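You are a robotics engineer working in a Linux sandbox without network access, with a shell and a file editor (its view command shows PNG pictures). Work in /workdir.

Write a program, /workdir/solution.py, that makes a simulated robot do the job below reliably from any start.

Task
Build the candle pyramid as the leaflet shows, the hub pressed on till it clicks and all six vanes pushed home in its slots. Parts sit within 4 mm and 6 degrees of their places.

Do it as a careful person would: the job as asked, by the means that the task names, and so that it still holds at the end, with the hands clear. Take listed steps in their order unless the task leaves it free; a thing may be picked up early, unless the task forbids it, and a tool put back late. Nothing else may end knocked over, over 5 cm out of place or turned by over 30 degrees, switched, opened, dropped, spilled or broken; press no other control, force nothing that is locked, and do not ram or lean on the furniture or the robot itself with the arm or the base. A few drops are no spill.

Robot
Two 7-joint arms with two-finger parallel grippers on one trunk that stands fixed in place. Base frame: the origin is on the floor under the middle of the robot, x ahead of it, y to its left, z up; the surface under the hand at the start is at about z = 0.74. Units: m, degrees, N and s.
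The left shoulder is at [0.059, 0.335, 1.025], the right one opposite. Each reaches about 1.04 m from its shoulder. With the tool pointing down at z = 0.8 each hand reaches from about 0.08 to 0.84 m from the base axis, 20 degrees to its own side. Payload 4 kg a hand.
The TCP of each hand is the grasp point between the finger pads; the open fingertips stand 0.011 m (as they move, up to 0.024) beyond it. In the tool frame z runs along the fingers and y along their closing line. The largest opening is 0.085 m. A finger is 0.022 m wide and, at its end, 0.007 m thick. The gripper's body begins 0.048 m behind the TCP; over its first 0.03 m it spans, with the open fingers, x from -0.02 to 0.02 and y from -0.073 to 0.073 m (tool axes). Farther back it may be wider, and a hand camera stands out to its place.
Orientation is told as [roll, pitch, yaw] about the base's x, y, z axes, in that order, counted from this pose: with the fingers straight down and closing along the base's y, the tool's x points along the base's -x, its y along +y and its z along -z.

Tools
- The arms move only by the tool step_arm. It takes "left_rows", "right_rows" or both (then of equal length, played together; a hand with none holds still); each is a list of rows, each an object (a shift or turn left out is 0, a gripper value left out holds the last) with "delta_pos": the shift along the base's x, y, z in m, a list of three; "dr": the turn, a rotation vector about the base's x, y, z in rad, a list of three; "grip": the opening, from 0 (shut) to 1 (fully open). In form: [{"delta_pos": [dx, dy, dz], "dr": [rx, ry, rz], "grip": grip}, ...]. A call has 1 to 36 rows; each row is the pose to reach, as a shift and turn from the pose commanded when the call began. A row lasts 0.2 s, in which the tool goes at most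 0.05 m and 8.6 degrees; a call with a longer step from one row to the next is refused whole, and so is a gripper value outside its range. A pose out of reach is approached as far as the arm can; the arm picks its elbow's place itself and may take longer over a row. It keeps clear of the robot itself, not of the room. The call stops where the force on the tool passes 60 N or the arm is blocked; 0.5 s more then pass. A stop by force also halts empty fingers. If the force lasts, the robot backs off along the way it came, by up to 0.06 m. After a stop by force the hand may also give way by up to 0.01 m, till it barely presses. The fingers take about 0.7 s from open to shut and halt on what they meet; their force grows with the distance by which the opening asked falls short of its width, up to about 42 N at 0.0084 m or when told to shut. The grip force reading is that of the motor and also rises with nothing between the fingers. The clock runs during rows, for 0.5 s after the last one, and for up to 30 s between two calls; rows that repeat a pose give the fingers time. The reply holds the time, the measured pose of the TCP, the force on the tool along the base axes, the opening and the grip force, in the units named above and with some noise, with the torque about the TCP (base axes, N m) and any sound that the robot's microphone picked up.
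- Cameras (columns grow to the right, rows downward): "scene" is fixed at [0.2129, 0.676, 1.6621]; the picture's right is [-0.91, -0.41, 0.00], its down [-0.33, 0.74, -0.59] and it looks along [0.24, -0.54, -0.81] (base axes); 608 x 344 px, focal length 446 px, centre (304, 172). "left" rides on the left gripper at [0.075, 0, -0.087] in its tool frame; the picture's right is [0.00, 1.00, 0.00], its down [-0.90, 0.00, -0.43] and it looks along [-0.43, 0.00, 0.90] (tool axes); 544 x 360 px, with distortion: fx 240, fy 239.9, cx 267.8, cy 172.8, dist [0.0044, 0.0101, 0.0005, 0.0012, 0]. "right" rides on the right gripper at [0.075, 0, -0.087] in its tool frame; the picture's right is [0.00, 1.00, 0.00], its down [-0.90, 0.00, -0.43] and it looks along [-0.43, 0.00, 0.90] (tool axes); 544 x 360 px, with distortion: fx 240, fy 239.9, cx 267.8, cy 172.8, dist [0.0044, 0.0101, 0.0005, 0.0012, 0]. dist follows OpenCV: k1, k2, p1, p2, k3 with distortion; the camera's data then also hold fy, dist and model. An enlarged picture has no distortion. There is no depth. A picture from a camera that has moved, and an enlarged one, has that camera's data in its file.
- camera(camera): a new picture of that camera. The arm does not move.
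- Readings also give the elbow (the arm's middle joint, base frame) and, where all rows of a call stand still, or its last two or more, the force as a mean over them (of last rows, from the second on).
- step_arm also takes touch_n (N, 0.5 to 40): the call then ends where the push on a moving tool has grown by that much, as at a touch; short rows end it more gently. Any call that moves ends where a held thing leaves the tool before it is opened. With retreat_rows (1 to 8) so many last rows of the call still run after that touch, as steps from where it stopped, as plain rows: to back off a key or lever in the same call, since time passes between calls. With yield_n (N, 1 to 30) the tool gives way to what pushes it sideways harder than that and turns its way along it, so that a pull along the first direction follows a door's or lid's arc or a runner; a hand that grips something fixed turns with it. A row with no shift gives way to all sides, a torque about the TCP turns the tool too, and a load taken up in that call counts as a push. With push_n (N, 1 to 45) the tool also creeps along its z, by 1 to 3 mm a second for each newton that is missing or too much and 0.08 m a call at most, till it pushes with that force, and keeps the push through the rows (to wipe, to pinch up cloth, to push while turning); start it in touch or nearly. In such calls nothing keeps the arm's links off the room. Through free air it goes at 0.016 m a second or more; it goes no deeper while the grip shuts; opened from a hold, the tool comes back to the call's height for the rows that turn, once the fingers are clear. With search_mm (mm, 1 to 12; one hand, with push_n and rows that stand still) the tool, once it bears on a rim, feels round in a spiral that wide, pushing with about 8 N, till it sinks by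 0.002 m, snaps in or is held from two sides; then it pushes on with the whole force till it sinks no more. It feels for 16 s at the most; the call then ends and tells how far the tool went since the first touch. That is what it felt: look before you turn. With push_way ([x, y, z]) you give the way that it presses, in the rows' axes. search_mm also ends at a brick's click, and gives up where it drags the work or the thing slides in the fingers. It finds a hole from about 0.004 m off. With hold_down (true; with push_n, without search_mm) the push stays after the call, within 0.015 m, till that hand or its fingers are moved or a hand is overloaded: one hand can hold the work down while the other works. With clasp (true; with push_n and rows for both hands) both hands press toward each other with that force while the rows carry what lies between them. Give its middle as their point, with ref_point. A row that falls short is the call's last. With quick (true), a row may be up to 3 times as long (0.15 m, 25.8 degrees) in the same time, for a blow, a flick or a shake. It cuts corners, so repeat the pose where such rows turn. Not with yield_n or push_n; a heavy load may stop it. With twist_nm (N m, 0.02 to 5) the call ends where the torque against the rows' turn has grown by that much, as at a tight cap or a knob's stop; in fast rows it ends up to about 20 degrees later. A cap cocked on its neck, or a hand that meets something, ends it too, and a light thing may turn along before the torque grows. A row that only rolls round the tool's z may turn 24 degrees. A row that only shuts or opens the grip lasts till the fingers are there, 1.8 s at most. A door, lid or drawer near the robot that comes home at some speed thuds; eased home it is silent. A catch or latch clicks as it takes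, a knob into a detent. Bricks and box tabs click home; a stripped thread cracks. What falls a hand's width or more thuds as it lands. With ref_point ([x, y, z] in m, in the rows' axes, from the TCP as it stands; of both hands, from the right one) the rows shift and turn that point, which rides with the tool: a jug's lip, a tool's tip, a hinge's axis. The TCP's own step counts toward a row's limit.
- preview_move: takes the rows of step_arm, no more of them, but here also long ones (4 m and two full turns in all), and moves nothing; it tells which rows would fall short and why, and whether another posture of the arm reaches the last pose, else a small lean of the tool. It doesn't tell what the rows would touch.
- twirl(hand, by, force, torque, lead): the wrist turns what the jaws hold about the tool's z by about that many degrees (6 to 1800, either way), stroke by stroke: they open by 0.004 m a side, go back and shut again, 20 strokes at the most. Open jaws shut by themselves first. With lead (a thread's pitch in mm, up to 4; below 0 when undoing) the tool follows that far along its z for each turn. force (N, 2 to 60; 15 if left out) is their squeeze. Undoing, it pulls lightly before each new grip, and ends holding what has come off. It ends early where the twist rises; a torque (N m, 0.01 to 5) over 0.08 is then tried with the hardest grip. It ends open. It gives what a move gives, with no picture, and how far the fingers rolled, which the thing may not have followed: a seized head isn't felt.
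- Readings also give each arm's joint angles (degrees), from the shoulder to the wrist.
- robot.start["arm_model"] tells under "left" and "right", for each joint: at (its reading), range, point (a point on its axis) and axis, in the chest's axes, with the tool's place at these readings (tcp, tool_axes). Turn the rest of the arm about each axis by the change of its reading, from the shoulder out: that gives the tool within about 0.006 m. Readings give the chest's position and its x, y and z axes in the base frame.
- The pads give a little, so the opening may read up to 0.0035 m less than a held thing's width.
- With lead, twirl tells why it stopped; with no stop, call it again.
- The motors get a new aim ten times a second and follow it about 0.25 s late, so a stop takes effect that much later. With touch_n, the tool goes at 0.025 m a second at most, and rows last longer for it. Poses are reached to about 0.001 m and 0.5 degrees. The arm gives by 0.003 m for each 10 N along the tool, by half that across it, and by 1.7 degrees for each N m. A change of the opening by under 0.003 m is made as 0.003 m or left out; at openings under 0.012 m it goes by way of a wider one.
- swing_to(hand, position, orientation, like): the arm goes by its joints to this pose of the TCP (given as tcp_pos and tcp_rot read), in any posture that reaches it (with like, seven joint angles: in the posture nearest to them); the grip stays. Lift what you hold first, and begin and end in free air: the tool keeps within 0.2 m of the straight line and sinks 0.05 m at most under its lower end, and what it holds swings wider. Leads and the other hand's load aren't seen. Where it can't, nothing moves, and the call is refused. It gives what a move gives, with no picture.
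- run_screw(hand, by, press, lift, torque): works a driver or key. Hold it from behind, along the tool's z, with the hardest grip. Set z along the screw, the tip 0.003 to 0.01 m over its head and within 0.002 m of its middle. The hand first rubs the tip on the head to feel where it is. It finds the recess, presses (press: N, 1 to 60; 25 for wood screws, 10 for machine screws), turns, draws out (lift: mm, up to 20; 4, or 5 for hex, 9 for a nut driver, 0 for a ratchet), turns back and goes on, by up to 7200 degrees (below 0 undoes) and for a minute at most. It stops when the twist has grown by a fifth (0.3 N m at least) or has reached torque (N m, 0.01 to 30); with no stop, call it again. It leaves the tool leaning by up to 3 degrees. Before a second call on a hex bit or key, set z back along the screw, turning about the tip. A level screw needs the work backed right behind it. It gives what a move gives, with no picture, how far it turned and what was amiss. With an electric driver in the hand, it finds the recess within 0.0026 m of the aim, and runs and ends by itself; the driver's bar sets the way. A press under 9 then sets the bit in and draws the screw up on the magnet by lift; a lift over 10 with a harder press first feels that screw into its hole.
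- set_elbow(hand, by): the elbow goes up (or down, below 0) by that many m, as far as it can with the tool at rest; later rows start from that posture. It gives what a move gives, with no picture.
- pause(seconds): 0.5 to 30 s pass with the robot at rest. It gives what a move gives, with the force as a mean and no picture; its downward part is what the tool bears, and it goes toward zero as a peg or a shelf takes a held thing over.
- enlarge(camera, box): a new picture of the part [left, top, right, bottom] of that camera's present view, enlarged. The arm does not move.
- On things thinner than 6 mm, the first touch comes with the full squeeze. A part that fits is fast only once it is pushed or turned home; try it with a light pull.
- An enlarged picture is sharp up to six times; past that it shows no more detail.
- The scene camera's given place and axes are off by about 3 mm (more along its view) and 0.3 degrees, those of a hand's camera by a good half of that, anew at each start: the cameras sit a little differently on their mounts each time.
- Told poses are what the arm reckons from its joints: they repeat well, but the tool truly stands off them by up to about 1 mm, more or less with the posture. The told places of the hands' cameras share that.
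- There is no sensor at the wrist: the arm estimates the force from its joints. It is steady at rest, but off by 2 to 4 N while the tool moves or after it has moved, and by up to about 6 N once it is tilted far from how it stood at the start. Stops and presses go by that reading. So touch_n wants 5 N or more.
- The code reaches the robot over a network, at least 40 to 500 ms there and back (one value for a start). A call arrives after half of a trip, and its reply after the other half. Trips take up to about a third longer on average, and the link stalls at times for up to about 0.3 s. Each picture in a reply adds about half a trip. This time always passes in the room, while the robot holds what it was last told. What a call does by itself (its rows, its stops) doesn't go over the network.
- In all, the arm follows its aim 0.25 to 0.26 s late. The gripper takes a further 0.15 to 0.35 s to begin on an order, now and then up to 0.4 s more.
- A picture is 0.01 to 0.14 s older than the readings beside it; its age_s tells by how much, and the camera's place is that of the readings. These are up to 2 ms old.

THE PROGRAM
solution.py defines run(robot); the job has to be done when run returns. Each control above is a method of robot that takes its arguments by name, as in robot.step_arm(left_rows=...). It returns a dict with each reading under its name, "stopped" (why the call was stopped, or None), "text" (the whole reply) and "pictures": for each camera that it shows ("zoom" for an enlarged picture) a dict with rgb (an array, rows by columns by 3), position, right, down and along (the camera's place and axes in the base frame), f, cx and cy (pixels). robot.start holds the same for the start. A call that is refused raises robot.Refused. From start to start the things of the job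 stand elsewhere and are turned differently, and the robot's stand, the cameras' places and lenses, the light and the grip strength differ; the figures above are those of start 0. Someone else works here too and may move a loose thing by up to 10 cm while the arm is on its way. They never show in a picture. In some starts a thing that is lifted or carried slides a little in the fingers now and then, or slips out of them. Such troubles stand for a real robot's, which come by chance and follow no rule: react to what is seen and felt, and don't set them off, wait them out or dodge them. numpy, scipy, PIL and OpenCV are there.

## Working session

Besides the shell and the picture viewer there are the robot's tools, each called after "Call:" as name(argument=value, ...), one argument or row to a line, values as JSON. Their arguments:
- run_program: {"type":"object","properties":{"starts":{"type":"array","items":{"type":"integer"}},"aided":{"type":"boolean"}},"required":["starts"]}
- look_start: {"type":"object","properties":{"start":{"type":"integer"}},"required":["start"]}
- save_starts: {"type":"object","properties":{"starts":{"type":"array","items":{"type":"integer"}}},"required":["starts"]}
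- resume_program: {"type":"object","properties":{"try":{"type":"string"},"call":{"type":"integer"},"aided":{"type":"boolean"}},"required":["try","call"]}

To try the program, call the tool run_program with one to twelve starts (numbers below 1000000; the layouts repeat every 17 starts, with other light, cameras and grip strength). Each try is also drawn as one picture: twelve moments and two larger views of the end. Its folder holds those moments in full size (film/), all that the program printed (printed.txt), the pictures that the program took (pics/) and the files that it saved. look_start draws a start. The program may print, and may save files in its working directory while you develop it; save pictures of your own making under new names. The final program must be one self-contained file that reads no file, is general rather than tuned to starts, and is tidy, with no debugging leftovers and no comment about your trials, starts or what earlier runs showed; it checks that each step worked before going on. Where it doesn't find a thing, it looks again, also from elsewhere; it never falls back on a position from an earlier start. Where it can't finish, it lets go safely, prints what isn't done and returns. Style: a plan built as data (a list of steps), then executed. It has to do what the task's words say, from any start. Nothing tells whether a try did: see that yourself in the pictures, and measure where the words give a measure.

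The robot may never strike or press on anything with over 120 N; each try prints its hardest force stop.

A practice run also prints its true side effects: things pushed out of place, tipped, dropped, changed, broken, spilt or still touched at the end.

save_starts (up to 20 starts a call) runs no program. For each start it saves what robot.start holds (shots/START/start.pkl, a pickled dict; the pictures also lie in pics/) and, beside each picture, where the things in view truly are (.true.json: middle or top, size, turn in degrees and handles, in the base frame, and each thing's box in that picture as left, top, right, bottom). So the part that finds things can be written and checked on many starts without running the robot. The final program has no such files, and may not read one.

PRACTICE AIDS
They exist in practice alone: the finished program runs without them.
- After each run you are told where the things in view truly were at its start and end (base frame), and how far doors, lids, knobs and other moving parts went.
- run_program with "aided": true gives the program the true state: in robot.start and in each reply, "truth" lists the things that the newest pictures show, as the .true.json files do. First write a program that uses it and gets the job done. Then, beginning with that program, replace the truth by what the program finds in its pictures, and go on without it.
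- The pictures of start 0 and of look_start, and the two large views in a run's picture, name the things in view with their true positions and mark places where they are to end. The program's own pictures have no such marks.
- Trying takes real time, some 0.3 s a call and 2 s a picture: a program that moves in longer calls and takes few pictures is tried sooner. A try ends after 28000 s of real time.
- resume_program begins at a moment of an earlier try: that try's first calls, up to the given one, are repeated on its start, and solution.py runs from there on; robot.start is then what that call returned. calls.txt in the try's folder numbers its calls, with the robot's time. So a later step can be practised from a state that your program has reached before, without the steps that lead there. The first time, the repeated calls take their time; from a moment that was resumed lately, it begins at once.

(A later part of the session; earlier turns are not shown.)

```bash
cd /workdir; cat src/s8_job.py
```

```text
# ---------------------------------------------------------------- building

PATIENCE = 7
# The push down on the hub that keeps the base from sliding off under it while a vane is pushed in.
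BEARING_DOWN = 18
# How far to the side of a slot's measured middle the tang is tried, one after the other.
PROBES = np.array([0, 1.1, -1.1, 2.1, -2.1, 0.5, -0.5]) * MM


def shifted_about(pose, *distances):
    return [moved(pose, [x, y, 0]) for distance in distances for x, y in ring(distance, int(distance / MM))]


class Handler(Planner):
    """Picks parts up, carries them and lets them go."""

    def holder(self):
        return next((arm for arm in self.arms if arm.held), None)

    @staticmethod
    def grasp_of(arm):
        return Grasp(inverse(arm.grip), arm.width)

    def onward(self, arm, step):
        """The way by which the arm can build in the part that it holds, if there is one."""
        return self.way_to_seat(arm, step, self.grasp_of(arm), *self.choices(step, arm.held), arm.pose, arm.joints)

    def fetch(self, step):
        """Picks up a part for the step, a stray one first, and returns the arm that holds it."""
        parts = [thing for thing in self.things if thing.kind == step.kind and not thing.built]
        for part in parts:
            if not part.sure:
                self.inspect(part)
        parts = [part for part in parts if not part.host] or parts
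        for planner in (self.direct_plans, self.relay_plans, self.shift_plans):
            plans = [plan for arm in self.arms for plan in itertools.islice(planner(arm, step, parts), 2)]
            if plans:
                _, arm, part, grasp = min(plans, key=lambda plan: plan[0])
                self.park(self.other(arm))
                self.grasp(arm, part, grasp)
                self.slide(arm, moved(arm.pose, UP * LIFT), stride=0.008)
                self.check_hold(arm)
                return arm
        parts[0].sure = False
        raise Trouble(f"no grasp of the {step.kind} is free")

    def grasp(self, arm, part, grasp):
        self.set_fingers(arm, grasp.width + grasp.room)
        self.travel(arm, backed(part.pose @ grasp.pose, APPROACH))
        loose = freedom([2.5, 2.5, 1], [2, 2, 2], shift(*part.middle()))
        part.sure = self.measure(part, [self.look(arm, part.corners())], loose, 0.007)
        if not part.sure:
            (part.host or part).sure = False
            raise Trouble(f"the {part.kind} is not where it was")
        tool = part.pose @ grasp.pose
        self.slide(arm, backed(tool, 0.6 * APPROACH))
        if self.slide(arm, tool, touch_n=10) and length(arm.pose[:3, 3] - tool[:3, 3]) > 0.003:
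            part.sure = False
            self.slide(arm, backed(tool, APPROACH))
            raise Trouble(f"something is in the way of the fingers at the {part.kind}")
        self.set_fingers(arm, 0)
        arm.held, arm.grip, arm.width, part.host = part, inverse(grasp.pose), grasp.width, None
        self.check_hold(arm)

    @staticmethod
    def holds(arm):
        return max(arm.width - 0.009, 0.0012) < arm.opening < arm.width + 0.006

    def check_hold(self, arm):
        if not self.holds(arm):
            raise Trouble(f"the {arm.held.kind} is not in the fingers")

    def let_go(self, arm):
        """Opens the fingers a little and draws them back."""
        arm.held = None
        self.set_fingers(arm, arm.opening + ROOM_TO_LET_GO)
        self.slide(arm, backed(arm.pose, APPROACH))

    def find_in_hand(self, arm, views):
        """Measures how the held part sits in the fingers, in which it may have slid or swung."""
        part, pads = arm.held, backed(arm.pose, -0.012)
        slips = [moved(pads @ turn("y", swing) @ inverse(pads) @ part.pose, -UP * slip * MM)
                 for swing, slip in itertools.product(sorted(range(-45, 46, 9), key=abs), (0, 9, 18))]
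        firm = freedom([1, 0.4, 1], [0.7, 0.6, 1], pads) if part.kind in ("post", "candle") else None
        if not self.measure(part, views, freedom([2.5, 0.5, 2.5], [1.5, 4, 2], pads), 0.007, slips, firm):
            raise Trouble(f"the {part.kind} is not seen in the fingers")

    def hand_over(self, giver, step):
        """Passes the held part to the other hand and returns that arm, or else lays it down for a new grasp."""
        part, taker = giver.held, self.other(giver)
        self.park(taker)
        self.find_in_hand(giver, [self.look(giver, part.corners())])
        meeting = self.meeting(giver, step, part, self.grasp_of(giver), giver.pose, giver.joints)
        if not meeting:
            self.set_down(giver)
            raise Trouble(f"the {part.kind} has to be grasped anew")
        self.play(giver, meeting[1])
        self.check_hold(giver)
        self.find_in_hand(giver, [self.look(giver, part.corners())])
        self.grasp(taker, part, meeting[0])
        self.let_go(giver)
        self.park(giver)
        return taker

    def go_to_seat(self, arm, step, seats, things):
        """Carries the held part in front of the best of the seats, and returns that."""
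        way = self.way_to_seat(arm, step, self.grasp_of(arm), seats, things, arm.pose, arm.joints, ahead=False)
        if not way:
            raise Trouble(f"there is no free way for the {step.kind}")
        self.play(arm, way[1])
        self.check_hold(arm)
        return way[0]

    def bring(self, arm, step, seats, things, sight):
        """Goes in front of a seat and sights it, anew if the part turns out to have slid, and returns the seat."""
        for _ in range(4):
            seat, grip = self.go_to_seat(arm, step, seats, things), arm.grip
            sight(seat)
            by, rotation = between(grip, arm.grip)
            if length(by) < 0.006 and length(rotation) < 0.07:
                return seat
        raise Trouble(f"the {step.kind} keeps sliding in the fingers")

    def set_down(self, arm):
        """Lays the held part on a free place of the table."""
        part = arm.held
        place = self.go_to_seat(arm, Step(part.kind, None, [], 0.01, 0), self.spare_places(part), self.without(part))
        self.slide(arm, place @ inverse(arm.grip), stride=0.005, touch_n=6)
        part.sure = False
        self.let_go(arm)


class Stacker(Handler):
    """Builds in the parts that go in from above."""

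    @staticmethod
    def play_of(host):
        if host.kind == "base":
            return freedom([2, 2, 0.5], [0.1, 0.1, 1], host.pose)
        return freedom([1, 1, 0.5], [2, 2, 5], host.pose)

    def true_up(self, turntable):
        """Measures how the turntable is turned and how it leans."""
        views, start = self.look_round(turntable, 0.005), aligned(turntable.pose, UP)
        match = fit_turned("turntable", start, views, lambda pose: self.play_of(turntable), self.without(turntable), 0.006)
        if match.quality < SEEN:
            self.first("base").sure = False
            raise Trouble("the turntable is not where it was")
        self.relocate(turntable, match.pose)
        cross = self.first("cross")
        if cross.built:
            self.measure(cross, views, freedom([1, 1, 1], [0.5, 0.5, 1], cross.pose))

    def sight(self, arm, host, seat, twice):
        """Measures the held part and what takes it in one picture, and in one of the other hand's where that helps."""
        part, base = arm.held, self.first("base")
        around = carry(host.pose @ seat, [(x, y, 0.01) for x, y in ring(0.08 if part.kind in ("turntable", "cross") else 0.05, 8)])
        corners = part.corners()
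        views = [self.look(arm, np.r_[corners[corners[:, 2] < corners[:, 2].min() + 0.1], around])]
        if twice or abs(unit(views[0].camera[:3, 3] - part.middle()) @ part.pose[:3, 2]) > 0.9:
            views = self.peer(self.other(arm), part, 0.04, views)
            self.park(self.other(arm))
        self.find_in_hand(arm, views)
        if part.kind == "hub":
            cross = self.first("cross")
            match = fit(cross.shape, cross.pose, views, freedom([2, 2, 0.5], [0.3, 0.3, 1], cross.pose), self.without(cross))
            base.sure = match.quality >= SEEN
            self.relocate(base, moved(base.pose, base.sure * (match.pose - cross.pose)[:3, 3]))
        else:
            base.sure = self.measure(host, views, self.play_of(host), 0.005, shifted_about(host.pose, 0.007))
        if not base.sure:
            raise Trouble(f"the {host.kind} is not where it was")

    def thread(self, arm, tool):
        """Slips the cross over the tip of the shaft and leads it down to the posts."""
        turntable, cross = self.first("turntable"), arm.held
        self.measure(turntable, [self.look(arm, turntable.corners())], self.play_of(turntable))
        tip = carry(turntable.pose, UP * SHAFT_TOP * MM)
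        over = moved(tool, tip - carry(tool @ arm.grip, cross.shape.middle) + UP * CROSS_TOP * MM / 2)
        self.slide(arm, moved(over, UP * 0.004))
        return not (self.slide(arm, moved(over, -UP * 0.008), stride=0.003, touch_n=6)
                    or self.slide(arm, moved(tool, UP * 0.016), stride=0.005, touch_n=8))

    def lower(self, arm, step, seat, feel):
        """Lowers the held part into its seat, and tells whether it got there.

        If told to feel, it feels round for the seat, and is content with a part that has entered and can sink by itself.
        """
        tool = self.seat_pose(step, seat) @ inverse(arm.grip)
        if step.kind != "cross":
            self.steer(arm, moved(tool, UP * (step.depth + 0.004)))
        elif not self.thread(arm, tool):
            return False
        self.heard = ""
        self.slide(arm, moved(tool, UP * (-0.006 if step.force else 0.0005)), stride=0.003, touch_n=8)
        self.check_hold(arm)
        note("touch", step.kind, (arm.pose[:3, 3] - tool[:3, 3]) / MM)
        entered = (TENON * MM if step.kind == "cross" else step.depth) - 0.005
        if feel and (arm.pose - tool)[2, 3] > entered:
            self.step({arm: [arm.pose] * 8}, push_n=10, push_way=[0, 0, -1], search_mm=3)
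        if (arm.pose - tool)[2, 3] > (entered if feel else min(entered, 0.006)):
            return False
        place = arm.pose
        for force in (20, 28, 36, 45, 45) if step.kind == "hub" else [step.force] * (step.force > 0):
            if "snap" not in self.heard:
                self.step({arm: [moved(place, UP * (arm.pose - place)[2, 3])] * 8}, push_n=force, push_way=[0, 0, -1])
                note("pushed", step.kind, force, (arm.pose[:3, 3] - tool[:3, 3]) / MM, self.heard)
        self.slide(arm, moved(place, UP * (arm.pose - place)[2, 3]))
        if step.kind == "hub" and "snap" not in self.heard:
            self.flaws.append("the hub's click")
        return feel or step.kind == "hub" or (arm.pose - tool)[2, 3] < 0.0035

    def build_in(self, arm, step):
        """Sets the held part into a seat from above, lets go, and checks that it sits there."""
        part, host = arm.held, self.first(step.host)
        for attempt in range(4):
            seat = self.bring(arm, step, *self.choices(step, part), lambda seat: self.sight(arm, host, seat, attempt % 2))
            if self.lower(arm, step, seat, feel=attempt > 0):
                views = [self.look(arm, part.corners())]
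                if not step.force:
                    self.measure(part, views, freedom([1.5] * 3, [1.5, 6, 1.5], backed(arm.pose, -0.012)), 0.007)
                if step.force or length((part.pose - host.pose @ seat)[:3, 3]) < 0.0035:
                    break
            self.slide(arm, moved(arm.pose, UP * (step.depth + HOVER - (part.pose - host.pose @ seat)[2, 3])), stride=0.008)
        else:
            raise Trouble(f"the {step.kind} does not go into its seat")
        self.let_go(arm)
        views.append(self.look(arm, part.corners()))
        part.pose = host.pose @ seat
        loose = freedom([0.7, 0.7, 2], [1.5, 1.5, 2], part.pose)
        part.sure = self.measure(part, views[1:], loose) or self.measure(part, self.look_round(part, 0.01), loose)
        note("left at", show(inverse(host.pose @ seat) @ part.pose))
        if not part.sure:
            raise Trouble(f"the {step.kind} does not sit in its seat")
        part.host, part.built = host, True


class Builder(Stacker):
    """Fits the vanes, works through the plan, and sets right what goes wrong."""

    def __init__(self, robot):
        super().__init__(robot)
        self.anchor, self.unladen, self.aside, self.flaws = None, 0.0, 0.3 * MM, []

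    def gauge_hub(self, views, loose, strays=(0.006,)):
        """Measures the hub. Where it stands farther out than the shaft's play lets it, the base has slid."""
        hub, base, before = self.first("hub"), self.first("base"), self.first("hub").pose
        if not self.measure(hub, views, loose, 0.007, shifted_about(before, *strays)):
            base.sure = False
            raise Trouble("the hub is not where it was")
        pose, off = hub.pose, (hub.pose - self.first("cross").pose)[:3, 3] * [1, 1, 0]
        self.relocate(hub, before)
        self.relocate(base, moved(base.pose, unit(off) * max(length(off) - SHAFT_PLAY * MM, 0)))
        self.turn_rotor_to(pose)

    def gauge_rotor(self, arm):
        """Measures the hub with the vanes that it has, however it has turned."""
        hub, *vanes = self.rotor()
        self.relocate(hub, upright(*hub.pose[:3, 3], heading(hub.pose[:3, 0])))
        blades = [solid for vane in vanes for solid in vane_solids(inverse(hub.pose) @ vane.pose)]
        shape = Shape(hub.shape.solids + blades, hub.shape.marks) if vanes else TURNS["hub"][0]
        views = [self.look(arm, carry(hub.pose, [(x, y, 0.013) for x, y in ring(0.12 if vanes else 0.04, 12)]))]
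        self.gauge_hub(views, freedom([2, 2, 0.5], [0.5, 0.5, 1], hub.pose), (0.006, 0.014, 0.022))
        loose, best = freedom([0.5] * 3, [0.5, 0.5, 2.5], hub.pose), None
        for yaw in sorted(np.arange(-180, 180, 6) if vanes else np.arange(-30, 30, 6), key=abs):
            match = fit(shape, hub.pose @ turn("z", yaw), views, loose, self.without(hub, *vanes), 0.007 if vanes else 0.003)
            best = match if not best or match.quality > best.quality + 0.02 else best
            if vanes and best.quality > 0.55:
                break
        self.turn_rotor_to(best.pose)

    def turn_rotor_to(self, pose):
        """Moves the hub in the model, and turns the turntable along."""
        hub, turntable = self.first("hub"), self.first("turntable")
        self.relocate(turntable, turntable.pose @ turn("z", heading(pose[:3, 0]) - heading(hub.pose[:3, 0])))
        self.relocate(hub, pose)

    def take_knob(self, arm, hold):
        """Brings the open fingers round the hub's knob."""
        hub = self.first("hub")
        offset = hold[:3, 3] - hub.pose[:3, 3]
        self.set_fingers(arm, KNOB + ROOM_TO_GRASP)
        self.travel(arm, backed(hold, 0.06))
        self.gauge_rotor(arm)
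        hold = moved(hold, hub.pose[:3, 3] + offset - hold[:3, 3])
        self.slide(arm, backed(hold, 0.03))
        if self.slide(arm, hold, touch_n=8) and (arm.pose - hold)[2, 3] > 0.003:
            raise Trouble("something is in the way of the fingers at the hub")

    def turn_rotor(self, arm, degrees):
        """Turns the hub by its knob, stroke by stroke, and leaves the open fingers as they stood."""
        hub, rest, strokes = self.first("hub"), arm.pose, int(np.ceil(abs(degrees) / 65)) * (abs(degrees) > 3)
        axis = shift(*hub.pose[:3, 3])

        def arc(first, last):
            yaws = np.linspace(first, last, int(abs(last - first) / 6.5) + 2)[1:]
            return [axis @ turn("z", yaw) @ inverse(axis) @ rest for yaw in yaws]

        yaw, stroke = 0, degrees / max(strokes, 1)
        first = -stroke if arm.follow(arm.joints, arc(0, -stroke)) else 0
        for _ in range(strokes):
            self.step({arm: arc(yaw, first)})
            self.set_fingers(arm, KNOB - 0.003)
            self.step({arm: arc(first, first + stroke)})
            self.turn_rotor_to(hub.pose @ turn("z", stroke))
            self.set_fingers(arm, KNOB + ROOM_TO_LET_GO)
            yaw = first + stroke
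        self.step({arm: arc(yaw, 0)})

    def sight_hub(self, vane):
        """Measures the hub in a picture of each hand, and returns these."""
        hub = self.first("hub")
        views = [self.look(arm, np.r_[hub.corners(), vane.corners()]) for arm in self.arms]
        self.gauge_hub(views, freedom([2, 2, 1], [1, 1, 3], hub.pose))
        return views

    def standing_out(self, vane, seat):
        """Measures how far a vane that is at its slot, or in it, is from home. One that is let go shows how the hub is turned."""
        views, hub, best = self.sight_hub(vane), self.first("hub"), None
        for yaw in (0, -5, 5, -10, 10, -15, 15) if vane.built else (0,):
            for out in (0, 6, 12, 18) if not best or best.quality < WELL_SEEN else ():
                pose = hub.pose @ turn("z", yaw) @ seat @ shift(out * MM)
                match = fit(vane.shape, pose, views, freedom([2.5, 1, 1], [2, 3, 3], pose @ shift(0.01)), self.without(vane), 0.01)
                best = match if not best or match.quality > best.quality else best
        if best.quality < SEEN:
            raise Trouble("the vane is not at its slot")
        if vane.built:
            self.turn_rotor_to(hub.pose @ turn("z", heading(best.pose[:3, 0]) - heading((hub.pose @ seat)[:3, 0])))
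        self.relocate(vane, best.pose)
        note("vane rel", (inverse(hub.pose @ seat) @ vane.pose)[:3, 3] / MM, np.degrees(between(np.eye(4), inverse(hub.pose @ seat) @ vane.pose)[1]), "%.2f" % best.quality, "yaw %.1f" % heading(hub.pose[:3, 0]))
        return (inverse(hub.pose @ seat) @ vane.pose)[0, 3]

    def strayed(self, holder):
        """How far to the side the hand on the hub is from where it took hold."""
        return (holder.pose - self.anchor)[:3, 3] * [1, 1, 0]

    def bear_down(self, holder, force):
        """Has the hand on the hub press down that hard."""
        for _ in range(3):
            missing = np.clip(force - (holder.force[2] - self.unladen), -20, 20)
            if abs(missing) > 5:
                self.step({holder: [moved(holder.pose, -UP * missing * 0.25 * MM * share) for share in (0.25, 0.5, 0.75, 1)]})

    def press(self, arm, goal, way, limit):
        """Drives a hand toward the goal till it pushes that hard, while the other one keeps the hub in its place.

        Both arms give under the push, so they are steered against that, and are then let back together.
        The pushing hand yields to a hard force from the side.
        """
        holder, calm = self.other(arm), arm.force
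        rest, given = holder.pose, {hand: np.zeros(6) for hand in self.arms}
        for _ in range(30):
            target, strayed = moved(goal, (holder.pose - rest)[:3, 3]), self.strayed(holder)
            left, push = (target - arm.pose)[:3, 3] @ way, (calm - arm.force) @ way
            note("press", "%.1f mm %.1f N" % (left / MM, push), "side %.1f" % length(np.cross(calm - arm.force, way)), "hub", strayed / MM, "down %.0f" % (holder.force[2] - self.unladen))
            if left < 0.001 or push > limit:
                break
            side, stride = arm.force - calm + push * way, min(left, 0.003)
            back = strayed * (length(strayed) > 0.0007) + way * stride / 2 * (push > 5)
            aims = {arm: moved(target, unit(side) * 0.0005 * max(length(side) - 4, 0) - way * (left - stride)),
                    holder: moved(rest, (holder.pose - rest)[:3, 3] - back) if length(back) else holder.pose}
            if self.step({hand: [aim] * 2 for hand, aim in aims.items()})["stopped"]:
                given = {hand: np.zeros(6) for hand in self.arms}
                break
            for hand, aim in aims.items():
                given[hand] += np.concatenate(between(hand.pose, aim))
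        if push > 4:
            back = np.r_[self.strayed(holder), 0, 0, 0]
            self.step({hand: [moved(hand.pose, *np.split(-(given[hand] + back) * share, 2)) for share in np.linspace(0.2, 1, 5)]
                       for hand in self.arms})
        note("eased", arm.force - calm, holder.force, (holder.pose - self.anchor)[:3, 3] / MM)
        self.bear_down(holder, BEARING_DOWN)

    def find_slot(self, arm, step, seat):
        """Feels for the slot with the held vane under a light push, and returns how far from home it is then."""
        vane, out = arm.held, self.way_out(step, seat)
        try:
            for aside in self.aside + PROBES:
                front = seat @ shift(step.depth + 0.0025, 0, aside)
                for _ in range(3):
                    if length((vane.pose - self.seat_pose(step, front))[:3, 3]) > 0.0008:
                        self.steer(arm, self.seat_pose(step, front) @ inverse(arm.grip))
                        self.find_in_hand(arm, self.sight_hub(vane))
                note("TRY", aside / MM, (inverse(self.seat_pose(step, seat)) @ vane.pose)[:3, 3] / MM)
                for force in (10, 19):
                    self.press(arm, self.seat_pose(step, front) @ shift(-0.011) @ inverse(arm.grip), -out, force)
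                    self.check_hold(arm)
                    left = self.standing_out(vane, seat)
                    if left < step.depth - 0.005:
                        self.aside = (self.aside + (inverse(self.seat_pose(step, seat)) @ vane.pose)[2, 3]) / 2 + 0.1 * MM
                        return left
                    if left > step.depth - 0.002:
                        break
            raise Trouble("the vane does not go into its slot")
        except Trouble:
            self.slide(arm, moved(arm.pose, out * 0.025))
            raise

    def push_home(self, arm, step, seat, left):
        """Pushes the vane on as far as the grip bears, and then by its end with the shut fingers."""
        vane, out, flaw = arm.held, self.way_out(step, seat), "a vane's last millimetres"
        self.press(arm, moved(arm.pose, -out * (left + 0.004)), -out, 29)
        arm.held, vane.host, vane.built, vane.pose = None, self.first("hub"), True, self.seat_pose(step, seat)
        self.flaws.append(flaw)
        self.set_fingers(arm, arm.width + ROOM_TO_LET_GO)
        self.slide(arm, moved(arm.pose, out * 0.065))
        left = self.standing_out(vane, seat)
        self.set_fingers(arm, 0)
        for attempt, force in enumerate(step.force + np.array([0, 8, 8, 8])):
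            route = self.route(arm, *vane.pose @ shift(0.008) @ np.roll(PUSHERS, -attempt, axis=0))
            if not route:
                break
            self.play(arm, route)
            self.press(arm, moved(arm.pose, -vane.pose[:3, 0] * (left + 0.022)), -vane.pose[:3, 0], force)
            self.slide(arm, moved(arm.pose, vane.pose[:3, 0] * 0.02))
            left = self.standing_out(vane, seat)
            if left < 0.0015:
                break
        vane.pose = self.seat_pose(step, seat)
        if left < 0.002:
            self.flaws.remove(flaw)

    def slot_in(self, arm, step):
        """One hand turns a free slot toward the other and holds the hub, while that one pushes its vane home."""
        hub, vane, holder, way = self.first("hub"), arm.held, self.other(arm), self.onward(arm, step)
        if not way:
            raise Trouble("there is no free way for the vane")
        if arm.sign * arm.pose[1, 3] < 0:
            self.park(arm)
        station = heading(self.way_out(step, way[0]))
        self.take_knob(holder, self.counter_hold(arm, step, way[0])[1])
        turns = [(wrapped(station - heading(self.way_out(step, seat))), seat) for seat in self.free_seats(step)]
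        degrees, slot = min(turns, key=lambda option: abs(option[0]))
        self.turn_rotor(holder, degrees)
        self.set_fingers(holder, 0)
        self.unladen = holder.force[2]
        try:
            self.bear_down(holder, BEARING_DOWN)
            self.anchor = holder.pose
            self.gauge_hub([self.look(holder, hub.corners())], freedom([1.5, 1.5, 0.5], [0.5, 0.5, 3], hub.pose))
            seat = self.bring(arm, step, [slot @ own for own in SYMMETRIES["vane"]], self.without(vane),
                              lambda seat: self.find_in_hand(arm, self.sight_hub(vane)))
            self.push_home(arm, step, seat, self.find_slot(arm, step, seat))
        finally:
            self.bear_down(holder, 0)
            self.let_go(holder)

    def line_up(self):
        """Turns the finished rotor till the figures stand in line with two posts, as the leaflet shows them."""
        holds = {arm: self.on_knob(arm, range(0, 360, 30)) for arm in self.arms}
        arm = min(holds, key=lambda arm: holds[arm][0])
        self.park(self.other(arm))
        self.take_knob(arm, holds[arm][1])
        self.turn_rotor(arm, wrapped(heading(self.first("base").pose[:3, 0]) - heading(self.first("turntable").pose[:3, 0]), 90))
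        self.let_go(arm)
        self.gauge_rotor(arm)

    def look_over(self):
        """Checks from all round that the parts still sit where they were built in."""
        fence, views = Thing("fence", self.first("base").pose, Shape([Lathe("wood", [(0, 125), (250, 145)])])), []
        for arm in self.arms:
            self.park(arm)
        self.things.append(fence)
        try:
            for arm in self.arms:
                views = self.peer(arm, fence, 0, self.peer(arm, fence, 0, views))
                self.park(arm)
        finally:
            self.things.remove(fence)
        self.measure(self.first("turntable"), views, self.play_of(self.first("turntable")))
        for part in [thing for thing in self.things if thing.kind in ("tree", "skep", "candle", "vane") and views]:
            if self.is_gone(part, views) and self.is_gone(part, self.look_round(part, 0.02)):
                self.things.remove(part)
                raise Trouble(f"a {part.kind} has left its seat")

    def is_gone(self, part, views):
        """Whether the views show the place of a built part without it, however its carrier has turned."""
        axis = part.host.pose
        for yaw in sorted(range(-20, 21, 4), key=abs) if part.kind != "candle" else (0,):
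            pose = axis @ turn("z", yaw) @ inverse(axis) @ part.pose
            match = fit(part.shape, pose, views, freedom([2] * 3, [2] * 3, pose), self.without(part), 0.007)
            note("audit", part.kind, yaw, "%.2f" % match.quality, match.count)
            if match.quality > 0.27 or match.count < 60:
                return False
        return True

    # ---- the whole job

    def to_do(self):
        """The steps of the plan that are not done."""
        built = collections.Counter(thing.kind for thing in self.things if thing.built)
        return [step for k, step in enumerate(PLAN) if [other.kind for other in PLAN[:k]].count(step.kind) >= built[step.kind]]

    def take_stock(self):
        """Looks for the base or a tray that may have been moved, and for the parts that have gone astray."""
        missing = collections.Counter(step.kind for step in PLAN) - collections.Counter(thing.kind for thing in self.things)
        doubtful = [thing for thing in self.things if thing.kind in FURNITURE and not thing.sure]
        views = self.overview() if missing or doubtful else []
        for thing in doubtful:
            self.locate(thing, views)
        for kind in missing.elements():
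            self.spot(kind, views)

    def recover(self, let_down):
        """Strikes a lost part from the model, takes both hands out of the way, and lays a held part down if told to."""
        for arm in self.arms:
            if arm.held:
                self.set_fingers(arm, 0)
                if not self.holds(arm) or self.other(arm).held:
                    part, arm.held = arm.held, None
                    if self.other(arm).held is not part:
                        self.things.remove(part)
        for arm in sorted(self.arms, key=lambda arm: bool(arm.held)):
            if arm.held and let_down:
                self.set_down(arm)
            elif not arm.held and arm.opening < WIDEST - 0.02:
                self.set_fingers(arm, arm.opening + ROOM_TO_LET_GO)
            self.park(arm)

    def carry_out(self, step):
        self.take_stock()
        if step.host == "turntable":
            self.true_up(self.first("turntable"))
        arm = self.holder() or self.fetch(step)
        if not self.onward(arm, step):
            arm = self.hand_over(arm, step)
        (self.slot_in if step.host == "hub" else self.build_in)(arm, step)

    def work(self):
        """Works through the plan till it is done, or till one step has failed too often."""
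        failures, trouble = collections.Counter(), None
        while failures[len(self.to_do())] < PATIENCE:
            stage = len(self.to_do())
            self.failures = failures[stage]
            try:
                if trouble:
                    self.recover(let_down=self.failures % 4 == 0)
                trouble = None
                if not self.surveyed:
                    self.survey()
                elif stage:
                    self.carry_out(self.to_do()[0])
                else:
                    self.take_stock()
                    self.line_up()
                    self.look_over()
                    return
            except Trouble as latest:
                trouble = latest
                failures[stage] += 1
        print(f"Given up: {trouble}.")

    def finish(self):
        """Leaves the hands empty and clear."""
        for _ in range(3):
            with contextlib.suppress(Trouble):
                return self.recover(let_down=True)


def run(robot):
    builder = Builder(robot)
    builder.work()
    builder.finish()
    left = collections.Counter(step.kind for step in builder.to_do())
    if left or builder.flaws:
        print("Not done:", ", ".join([f"{count} x {kind}" for kind, count in left.items()] + builder.flaws))
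```

```bash
cd /workdir; cat src/s7_plan.py
```

```text
# ---------------------------------------------------------------- grasps and seats

APPROACH, LIFT, HOVER = 0.07, 0.035, 0.02
ROOM_TO_GRASP, ROOM_TO_LET_GO = 0.018, 0.01

Grasp = collections.namedtuple("Grasp", "pose width cost room", defaults=[0.0, ROOM_TO_GRASP])
Step = collections.namedtuple("Step", "kind host seats depth force")


def along_axis(height, width, depth, leans, cost=0.0):
    """Grasps across a round part at a height of its axis, which lies that deep beyond the TCP.

    Those cost more in which the hand's camera sees the part end on.
    """
    return [Grasp(backed(shift(0, 0, height * MM) @ leaning(0, lean), depth * MM), width * MM,
                  cost + abs(lean) / 45 + 1.5 * (15 < lean < 65)) for lean in leans]


def by_faces(x, y, slope, cost=0.0):
    """A grasp of a vane by its faces, from its wide end's side and with the camera toward the tang."""
    pose = shift(x * MM, y * MM, 0) @ turn("z", slope - 90) @ turn("x", -90) @ FINGERS_DOWN
    return Grasp(backed(pose, 5 * MM), 3 * MM, cost)


SLANTS = (-75, -60, -45, -30, -20, 20, 30, 45, 60, 75)
GRASPS = {
    "turntable": along_axis(165, 6, 10, (0, -20, 20)) + along_axis(120, 6, 14, (-60, -45, 45, 60), 1),
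    "tree": along_axis(49, 32, 10, SLANTS) + along_axis(49, 32, 18, SLANTS, 1.5),
    "skep": along_axis(22, 28, 14, SLANTS) + along_axis(22, 28, 18, SLANTS, 0.7),
    "post": along_axis(144, 17, 5, (0,)) + along_axis(110, 14, 21, (-60, 60, 75, 90), 1),
    "candle": along_axis(48, 14, 10, (0, -12, -24, 12)) + along_axis(50, 14, 22, (-75, -60, 60, 75), 1),
    "cross": [Grasp(backed(shift(0, 0, 5.5 * MM) @ leaning(45, 0), depth * MM), 44 * MM, cost)
              for depth, cost in ((13, 0), (18, 1))],
    "hub": along_axis(34.5, 18, 14, (0,)) + along_axis(38, 18, 16, (-60, -45, 45, 60), 1),
    "vane": [by_faces(84, 14, 50), by_faces(86, 13, 38, 0.5), by_faces(82, 14, 62, 0.5), by_faces(86, 15, 74, 2),
             by_faces(90, 16, 84, 3)],
}

# Poses of the shut fingers with their side at a vane's end, the surest first.
PUSHERS = [by_faces(VANE_LENGTH, 0, slope).pose @ shift(-10.5 * MM, 0, -13 * MM) for slope in (77, 72, 81, 66, 60, 50)]

# Holds on the knob of the hub once it is on. Leaning, a hand reaches farther.
KNOB = 18 * MM
HOLDS = [hold for lean in (0, -12, 12, -24) for hold in along_axis(34.5 + abs(lean) / 5, KNOB / MM, 14, (lean,), abs(lean) / 30)]

# Grasps that only serve to lift a part that lies awkwardly, for the other hand or for a better place.
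LIFTS = {
    "turntable": along_axis(90, 6, 18, (-90, -70, 70, 90)),
    "tree": along_axis(49, 32, 16, (0, -95, 95, -120, 120)) + along_axis(20, 14, 21, (-105, -85, 85, 105)),
    "skep": along_axis(22, 28, 17, (0, -95, 95, -120, 120)),
    "post": along_axis(70, 14, 21, (-90, 90)),
    "candle": along_axis(16, 14, 22, (-90, 90)),
    "hub": along_axis(11, 62, 8, (-135, -110, -90, 90, 110, 135, 160, 180)),
    "vane": [Grasp(backed(shift(8 * MM, 0, 0) @ leaning(yaw, 0), 23.5 * MM), 10 * MM) for yaw in (0, 180)],
}

ROUND = [turn("z", yaw) for yaw in range(0, 360, 15)]


def both_ends(poses, height):
    return poses + [pose @ shift(0, 0, height * MM) @ turn("x", 180) for pose in poses]


# The turns that leave the grasped place of a part as it was.
SYMMETRIES = {"post": both_ends(ROUND, POST_LENGTH), "cross": both_ends(ROUND[::6], CROSS_TOP),
              "vane": both_ends(ROUND[:1], 0)}


def round_seats(radius, count, first, height):
    return [shift(x * MM, y * MM, height * MM) for x, y in ring(radius, count, first)]


POST_FOOT = POST_SOCKET_TOP - TENON
FIGURE_SEATS = round_seats(FIGURE_CIRCLE, 2, 0, FIGURE_SOCKET_TOP - PEG)

# The leaflet's steps: the part, what takes it, its seats there, how deep it goes in, and the push that sends it home.
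PLAN = [
    Step("turntable", "base", round_seats(0, 1, 0, BEARING_TOP - DISC_LOW), DISC_LOW * MM, 10),
    Step("tree", "turntable", FIGURE_SEATS, PEG * MM, 0),
    Step("skep", "turntable", FIGURE_SEATS, PEG * MM, 0),
    *4 * [Step("post", "base", round_seats(POST_CIRCLE, 4, 0, POST_FOOT), TENON * MM, 15)],
    Step("cross", "base", round_seats(0, 1, 0, POST_FOOT + POST_LENGTH - TENON), 48 * MM, 15),
    *4 * [Step("candle", "base", round_seats(CUP_CIRCLE, 4, 45, 18), 16 * MM, 10)],
    Step("hub", "turntable", round_seats(0, 1, 0, SHAFT_TOP - 18), 18 * MM, 45),
    *6 * [Step("vane", "hub", [slot_frame(k) @ shift(-SLOT_DEPTH * MM) for k in range(6)], SLOT_DEPTH * MM, 33)],
]


def cheapest_clear(arm, tools, costs, openings, ways_out, things):
    """Yields the indices and costs of tool poses at which the hand is clear, as well as on its ways out."""
    costs = costs + arm.strain(tools)
    order = [k for k in np.argsort(costs) if costs[k] < 12]
    for first in range(0, len(order), 60):
        batch = order[first:first + 60]
        spheres = np.concatenate([placed(np.array([tools[k], *ways_out(k)]), hand_spheres(openings[k])) for k in batch])
        gap = gaps(spheres, things).reshape(len(batch), -1).min(axis=1)
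        found = sorted(zip(costs[batch] + 2 * (1 - gap / 0.008).clip(0), batch, gap))
        yield from ((k, cost) for cost, k, room in found if room > 0.0005)


class Planner(Cell):
    """Chooses grasps, seats and routes."""

    def seat_pose(self, step, seat):
        return self.first(step.host).pose @ seat if step.host else seat

    def spare_places(self, part):
        """Poses in which a part may be laid on the table, well away from all else."""
        spots = np.c_[self.room.corner + self.rng.uniform(0.08, TABLE_SIZE - 0.08, (300, 2)), np.full(300, TABLE + 0.1)]
        others = np.concatenate([carry(thing.pose, thing.shape.surface(0.02)[0]) for thing in self.without(part)])
        free, poses = spots[cdist(spots[:, :2], others[:, :2]).min(axis=1) > part.shape.reach + 0.04], []
        for spot, _ in itertools.product(sorted(free, key=lambda spot: abs(spot[1]))[:25], range(30)):
            yaw, roll = self.rng.uniform(0, 360, 2)
            pose = turn("y", self.rng.choice(RESTS[part.kind])) @ turn("z", roll)
            pose = turn("z", yaw) @ (turn("x", roll) if part.kind == "vane" else pose)
            poses.append(standing(moved(pose, spot - carry(pose, part.shape.middle)), part.shape, TABLE))
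        return poses

    def free_seats(self, step):
        host = self.first(step.host)
        taken = [thing.pose[:3, 3] for thing in self.things if thing.built and thing.host is host and thing.kind != "turntable"]
        return [seat for seat in step.seats if all(length((host.pose @ seat)[:3, 3] - place) > 0.008 for place in taken)]

    def rotor(self):
        """The hub and the vanes in it."""
        return [self.first("hub")] + [thing for thing in self.things if thing.built and thing.kind == "vane"]

    def on_knob(self, arm, yaws):
        """The cost and the pose of a hand's easiest hold on the hub at one of the yaws."""
        holds = np.array([upright(*self.first("hub").pose[:3, 3], yaw) @ hold.pose for yaw in yaws for hold in HOLDS])
        costs = np.tile([hold.cost for hold in HOLDS], len(yaws)) + arm.strain(backed(holds, APPROACH))
        return costs.min(), holds[costs.argmin()]

    def counter_hold(self, arm, step, seat):
        """The cost and the pose of the other hand's hold on the hub, with a finger behind the knob as this one pushes."""
        return self.on_knob(self.other(arm), [heading(self.way_out(step, seat)) + 90])

    def partner(self, arm, step, seat):
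        """The other arm's body as it will be when this one comes to a seat, if it can get there."""
        other = self.other(arm)
        if step.host != "hub":
            return other.parked
        hold = self.counter_hold(arm, step, seat)[1]
        near = backed(hold, APPROACH)
        route = find_route(other, other.park, np.radians(PARK_JOINTS), near, hand_spheres(2 * KNOB), self.things, arm.parked)
        followed = route and self.can_follow(other, route.joints, [near, hold])
        return other.body_at(hold, followed[0]) if followed else None

    def way_out(self, step, seat):
        """The direction in which a part comes out of its seat."""
        return (self.first("hub").pose @ seat)[:3, 0] if step.host == "hub" else UP

    def placements(self, arm, step, grasp, seats, things):
        """Yields the seats, with their costs, at which the hand is clear while it holds a part so."""
        tools, costs = self.seat_pose(step, np.array(seats)) @ grasp.pose, np.zeros(len(seats))
        if step.host == "hub":
            costs = 0.5 * np.array([self.counter_hold(arm, step, seat)[0] for seat in seats])

        def ways_out(k):
            return [moved(tools[k], self.way_out(step, seats[k]) * (step.depth + HOVER) * share) for share in (0.5, 1)] + [
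                backed(tools[k], APPROACH * share) for share in (0.3, 0.6, 1)]

        openings = np.full(len(tools), grasp.width + ROOM_TO_LET_GO)
        for k, cost in cheapest_clear(arm, tools, costs, openings, ways_out, things):
            yield seats[k], cost

    def choices(self, step, part):
        """All ways in which a part may sit, and what is then in the way.

        The hub can be turned to suit a vane. The base is filled from the far side.
        """
        if step.kind == "vane":
            return [yaw @ step.seats[0] @ own for yaw in ROUND for own in SYMMETRIES["vane"]], self.without(part, *self.rotor())
        turns = {"turntable": ROUND[::6], "hub": ROUND[::4]}.get(step.kind) or SYMMETRIES.get(step.kind, ROUND)
        seats = sorted(self.free_seats(step), key=lambda seat: -self.seat_pose(step, seat)[0, 3])
        return [seat @ own for seat in (seats[:1] if step.host == "base" else seats) for own in turns], self.without(part)

    def way_to_seat(self, arm, step, grasp, seats, things, start, joints, ahead=True):
        """The seat for a part held so, the route to the pose in front of it, and their cost.

        Planning ahead, the other arm is taken to be where it will be by then, and the hub's other slots to be filled.
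        """
        outline = np.r_[hand_spheres(grasp.width), load_spheres(SHAPES[step.kind], inverse(grasp.pose))]
        if ahead and step.host == "hub":
            start, joints = arm.park, np.radians(PARK_JOINTS)
        for seat, cost in itertools.islice(self.placements(arm, step, grasp, seats, things), 6):
            tool = self.seat_pose(step, seat) @ grasp.pose
            hover = moved(tool, self.way_out(step, seat) * (step.depth + HOVER))
            other = self.partner(arm, step, seat) if ahead else self.other(arm).body()
            beside = [Thing("vane", self.seat_pose(step, yaw @ seat)) for yaw in ROUND[4::4] if ahead and step.host == "hub"]
            route = other is not None and find_route(arm, start, joints, hover, outline, things + beside, other)
            if route and self.can_follow(arm, route.joints, [hover, tool, backed(tool, APPROACH)]):
                return seat, route, cost + route.cost
        return None

    def can_follow(self, arm, joints, corners):
        """The joint angles after straight moves from corner to corner, if the arm can make them."""
        followed = arm.follow(joints, np.concatenate([path(a, b) for a, b in zip(corners, corners[1:])]))
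        return followed if followed and gaps(followed[1], self.things).min() > 0 else None

    def usable(self, arm, step, part):
        """The grasps of a part, each with the cost of building it in so."""
        grasps = []
        for grasp in GRASPS[step.kind]:
            _, cost = next(self.placements(arm, step, grasp, *self.choices(step, part)), (None, 20))
            grasps.append(grasp._replace(cost=grasp.cost + cost))
        return grasps

    def picks(self, arm, parts, grasps, tries=12):
        """Yields the cost, the part, the grasp and the arm's pose and joint angles for ways to lift one of the parts."""
        grasps = grasps + [grasp._replace(cost=grasp.cost + 2, room=ROOM_TO_GRASP / 2) for grasp in grasps]
        options = [(part, grasp._replace(pose=own @ grasp.pose))
                   for grasp in grasps for part in parts for own in SYMMETRIES.get(part.kind, ROUND)]
        tools = np.array([part.pose @ grasp.pose for part, grasp in options])
        costs, openings = np.array([(grasp.cost, grasp.width + grasp.room) for _, grasp in options]).T
        costs += self.rng.uniform(0, min(self.failures, 2), len(costs))

        def ways_out(k):
            return [backed(tools[k], APPROACH * share) for share in (0.3, 0.6, 1)] + [moved(tools[k], UP * LIFT)]

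        for k, cost in itertools.islice(cheapest_clear(arm, tools, costs, openings, ways_out, self.things), tries):
            near, lifted = backed(tools[k], APPROACH), moved(tools[k], UP * LIFT)
            route = find_route(arm, arm.pose, arm.joints, near, hand_spheres(openings[k]), self.things, self.other(arm).parked)
            after = route and self.can_follow(arm, route.joints, [near, tools[k], lifted])
            if after:
                yield cost + route.cost, *options[k], lifted, after[0]

    def direct_plans(self, arm, step, parts):
        """Yields ways to grasp one of the parts from which the same hand can build it in."""
        for cost, part, grasp, lifted, joints in self.picks(arm, parts, self.usable(arm, step, parts[0])):
            onward = self.way_to_seat(arm, step, grasp, *self.choices(step, part), lifted, joints)
            if onward:
                across = step.host == "hub" and arm.sign * lifted[1, 3] < -0.1
                yield cost + onward[2] + 4 * across, arm, part, grasp

    def relay_plans(self, arm, step, parts):
        """Yields ways to lift one of the parts from which the other hand can take it over."""
        for cost, part, grasp, lifted, joints in self.picks(arm, parts, GRASPS[step.kind] + LIFTS.get(step.kind, [])):
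            meeting = self.meeting(arm, step, part, grasp, lifted, joints)
            if meeting:
                yield cost + meeting[2], arm, part, grasp

    def shift_plans(self, arm, step, parts):
        """Yields ways to lift one of the parts at all."""
        for cost, part, grasp, _, _ in self.picks(arm, parts, GRASPS[step.kind] + LIFTS.get(step.kind, []), 50):
            yield cost, arm, part, grasp

    def meeting(self, giver, step, part, held, start, joints):
        """The other hand's grasp of a held part, the route to where the hands meet, and their cost."""
        taker, things, rng = self.other(giver), self.without(part), np.random.default_rng(0)
        in_the_way = placed(held.pose[None], np.r_[hand_spheres(held.width), hand_spheres(held.width + ROOM_TO_LET_GO)])[0]
        grasps = [grasp._replace(pose=own @ grasp.pose) for grasp in self.usable(taker, step, part) if grasp.cost < 12
                  for own in SYMMETRIES.get(step.kind, ROUND)[::1 if step.kind == "vane" else 3]]
        grasps = [grasp for grasp in grasps if all(
            between_bodies(placed(backed(grasp.pose, back)[None], hand_spheres(grasp.width + room)), in_the_way)[0] > 0.004
            for back, room in ((0, 0), (0, grasp.room), (APPROACH / 2, grasp.room), (APPROACH, grasp.room)))]
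        if not grasps:
            return None
        poses = spins(Rotation.random(3000, rng).as_rotvec())
        poses[:, :3, 3] = rng.uniform([0.35, -0.3, 0.92], [0.6, 0.3, 1.15], (len(poses), 3))
        above_base = np.linalg.norm(poses[:, :2, 3] - self.first("base").pose[:2, 3], axis=1) < 0.2
        costs = np.array([taker.strain(poses @ grasp.pose) + grasp.cost for grasp in grasps])
        totals = costs.min(axis=0) + giver.strain(poses @ held.pose) + above_base + 3 * poses[:, 2, 3]
        outline = np.r_[hand_spheres(held.width), load_spheres(part.shape, inverse(held.pose))]
        for k in np.argsort(totals)[:10]:
            grasp, offer = grasps[costs[:, k].argmin()], poses[k] @ held.pose
            tool = poses[k] @ grasp.pose
            route = find_route(giver, start, joints, offer, outline, things, taker.parked)
            if not route or gaps(placed(np.array([offer]), outline), things)[0] < 0.02:
                continue
            body = np.r_[placed(offer[None], outline)[0], giver.link_spheres(giver.posture(route.joints)[1][None])[0]]
            way = find_route(taker, taker.park, np.radians(PARK_JOINTS), backed(tool, APPROACH),
                             hand_spheres(grasp.width + ROOM_TO_GRASP), things, body)
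            if (way and gaps(placed(tool[None], hand_spheres(WIDEST)), things)[0] > 0.02
                    and self.can_follow(taker, way.joints, [backed(tool, APPROACH), tool])
                    and self.can_follow(giver, route.joints, [offer, backed(offer, APPROACH)])):
                return grasp, route, totals[k] + route.cost + way.cost
        return None
```

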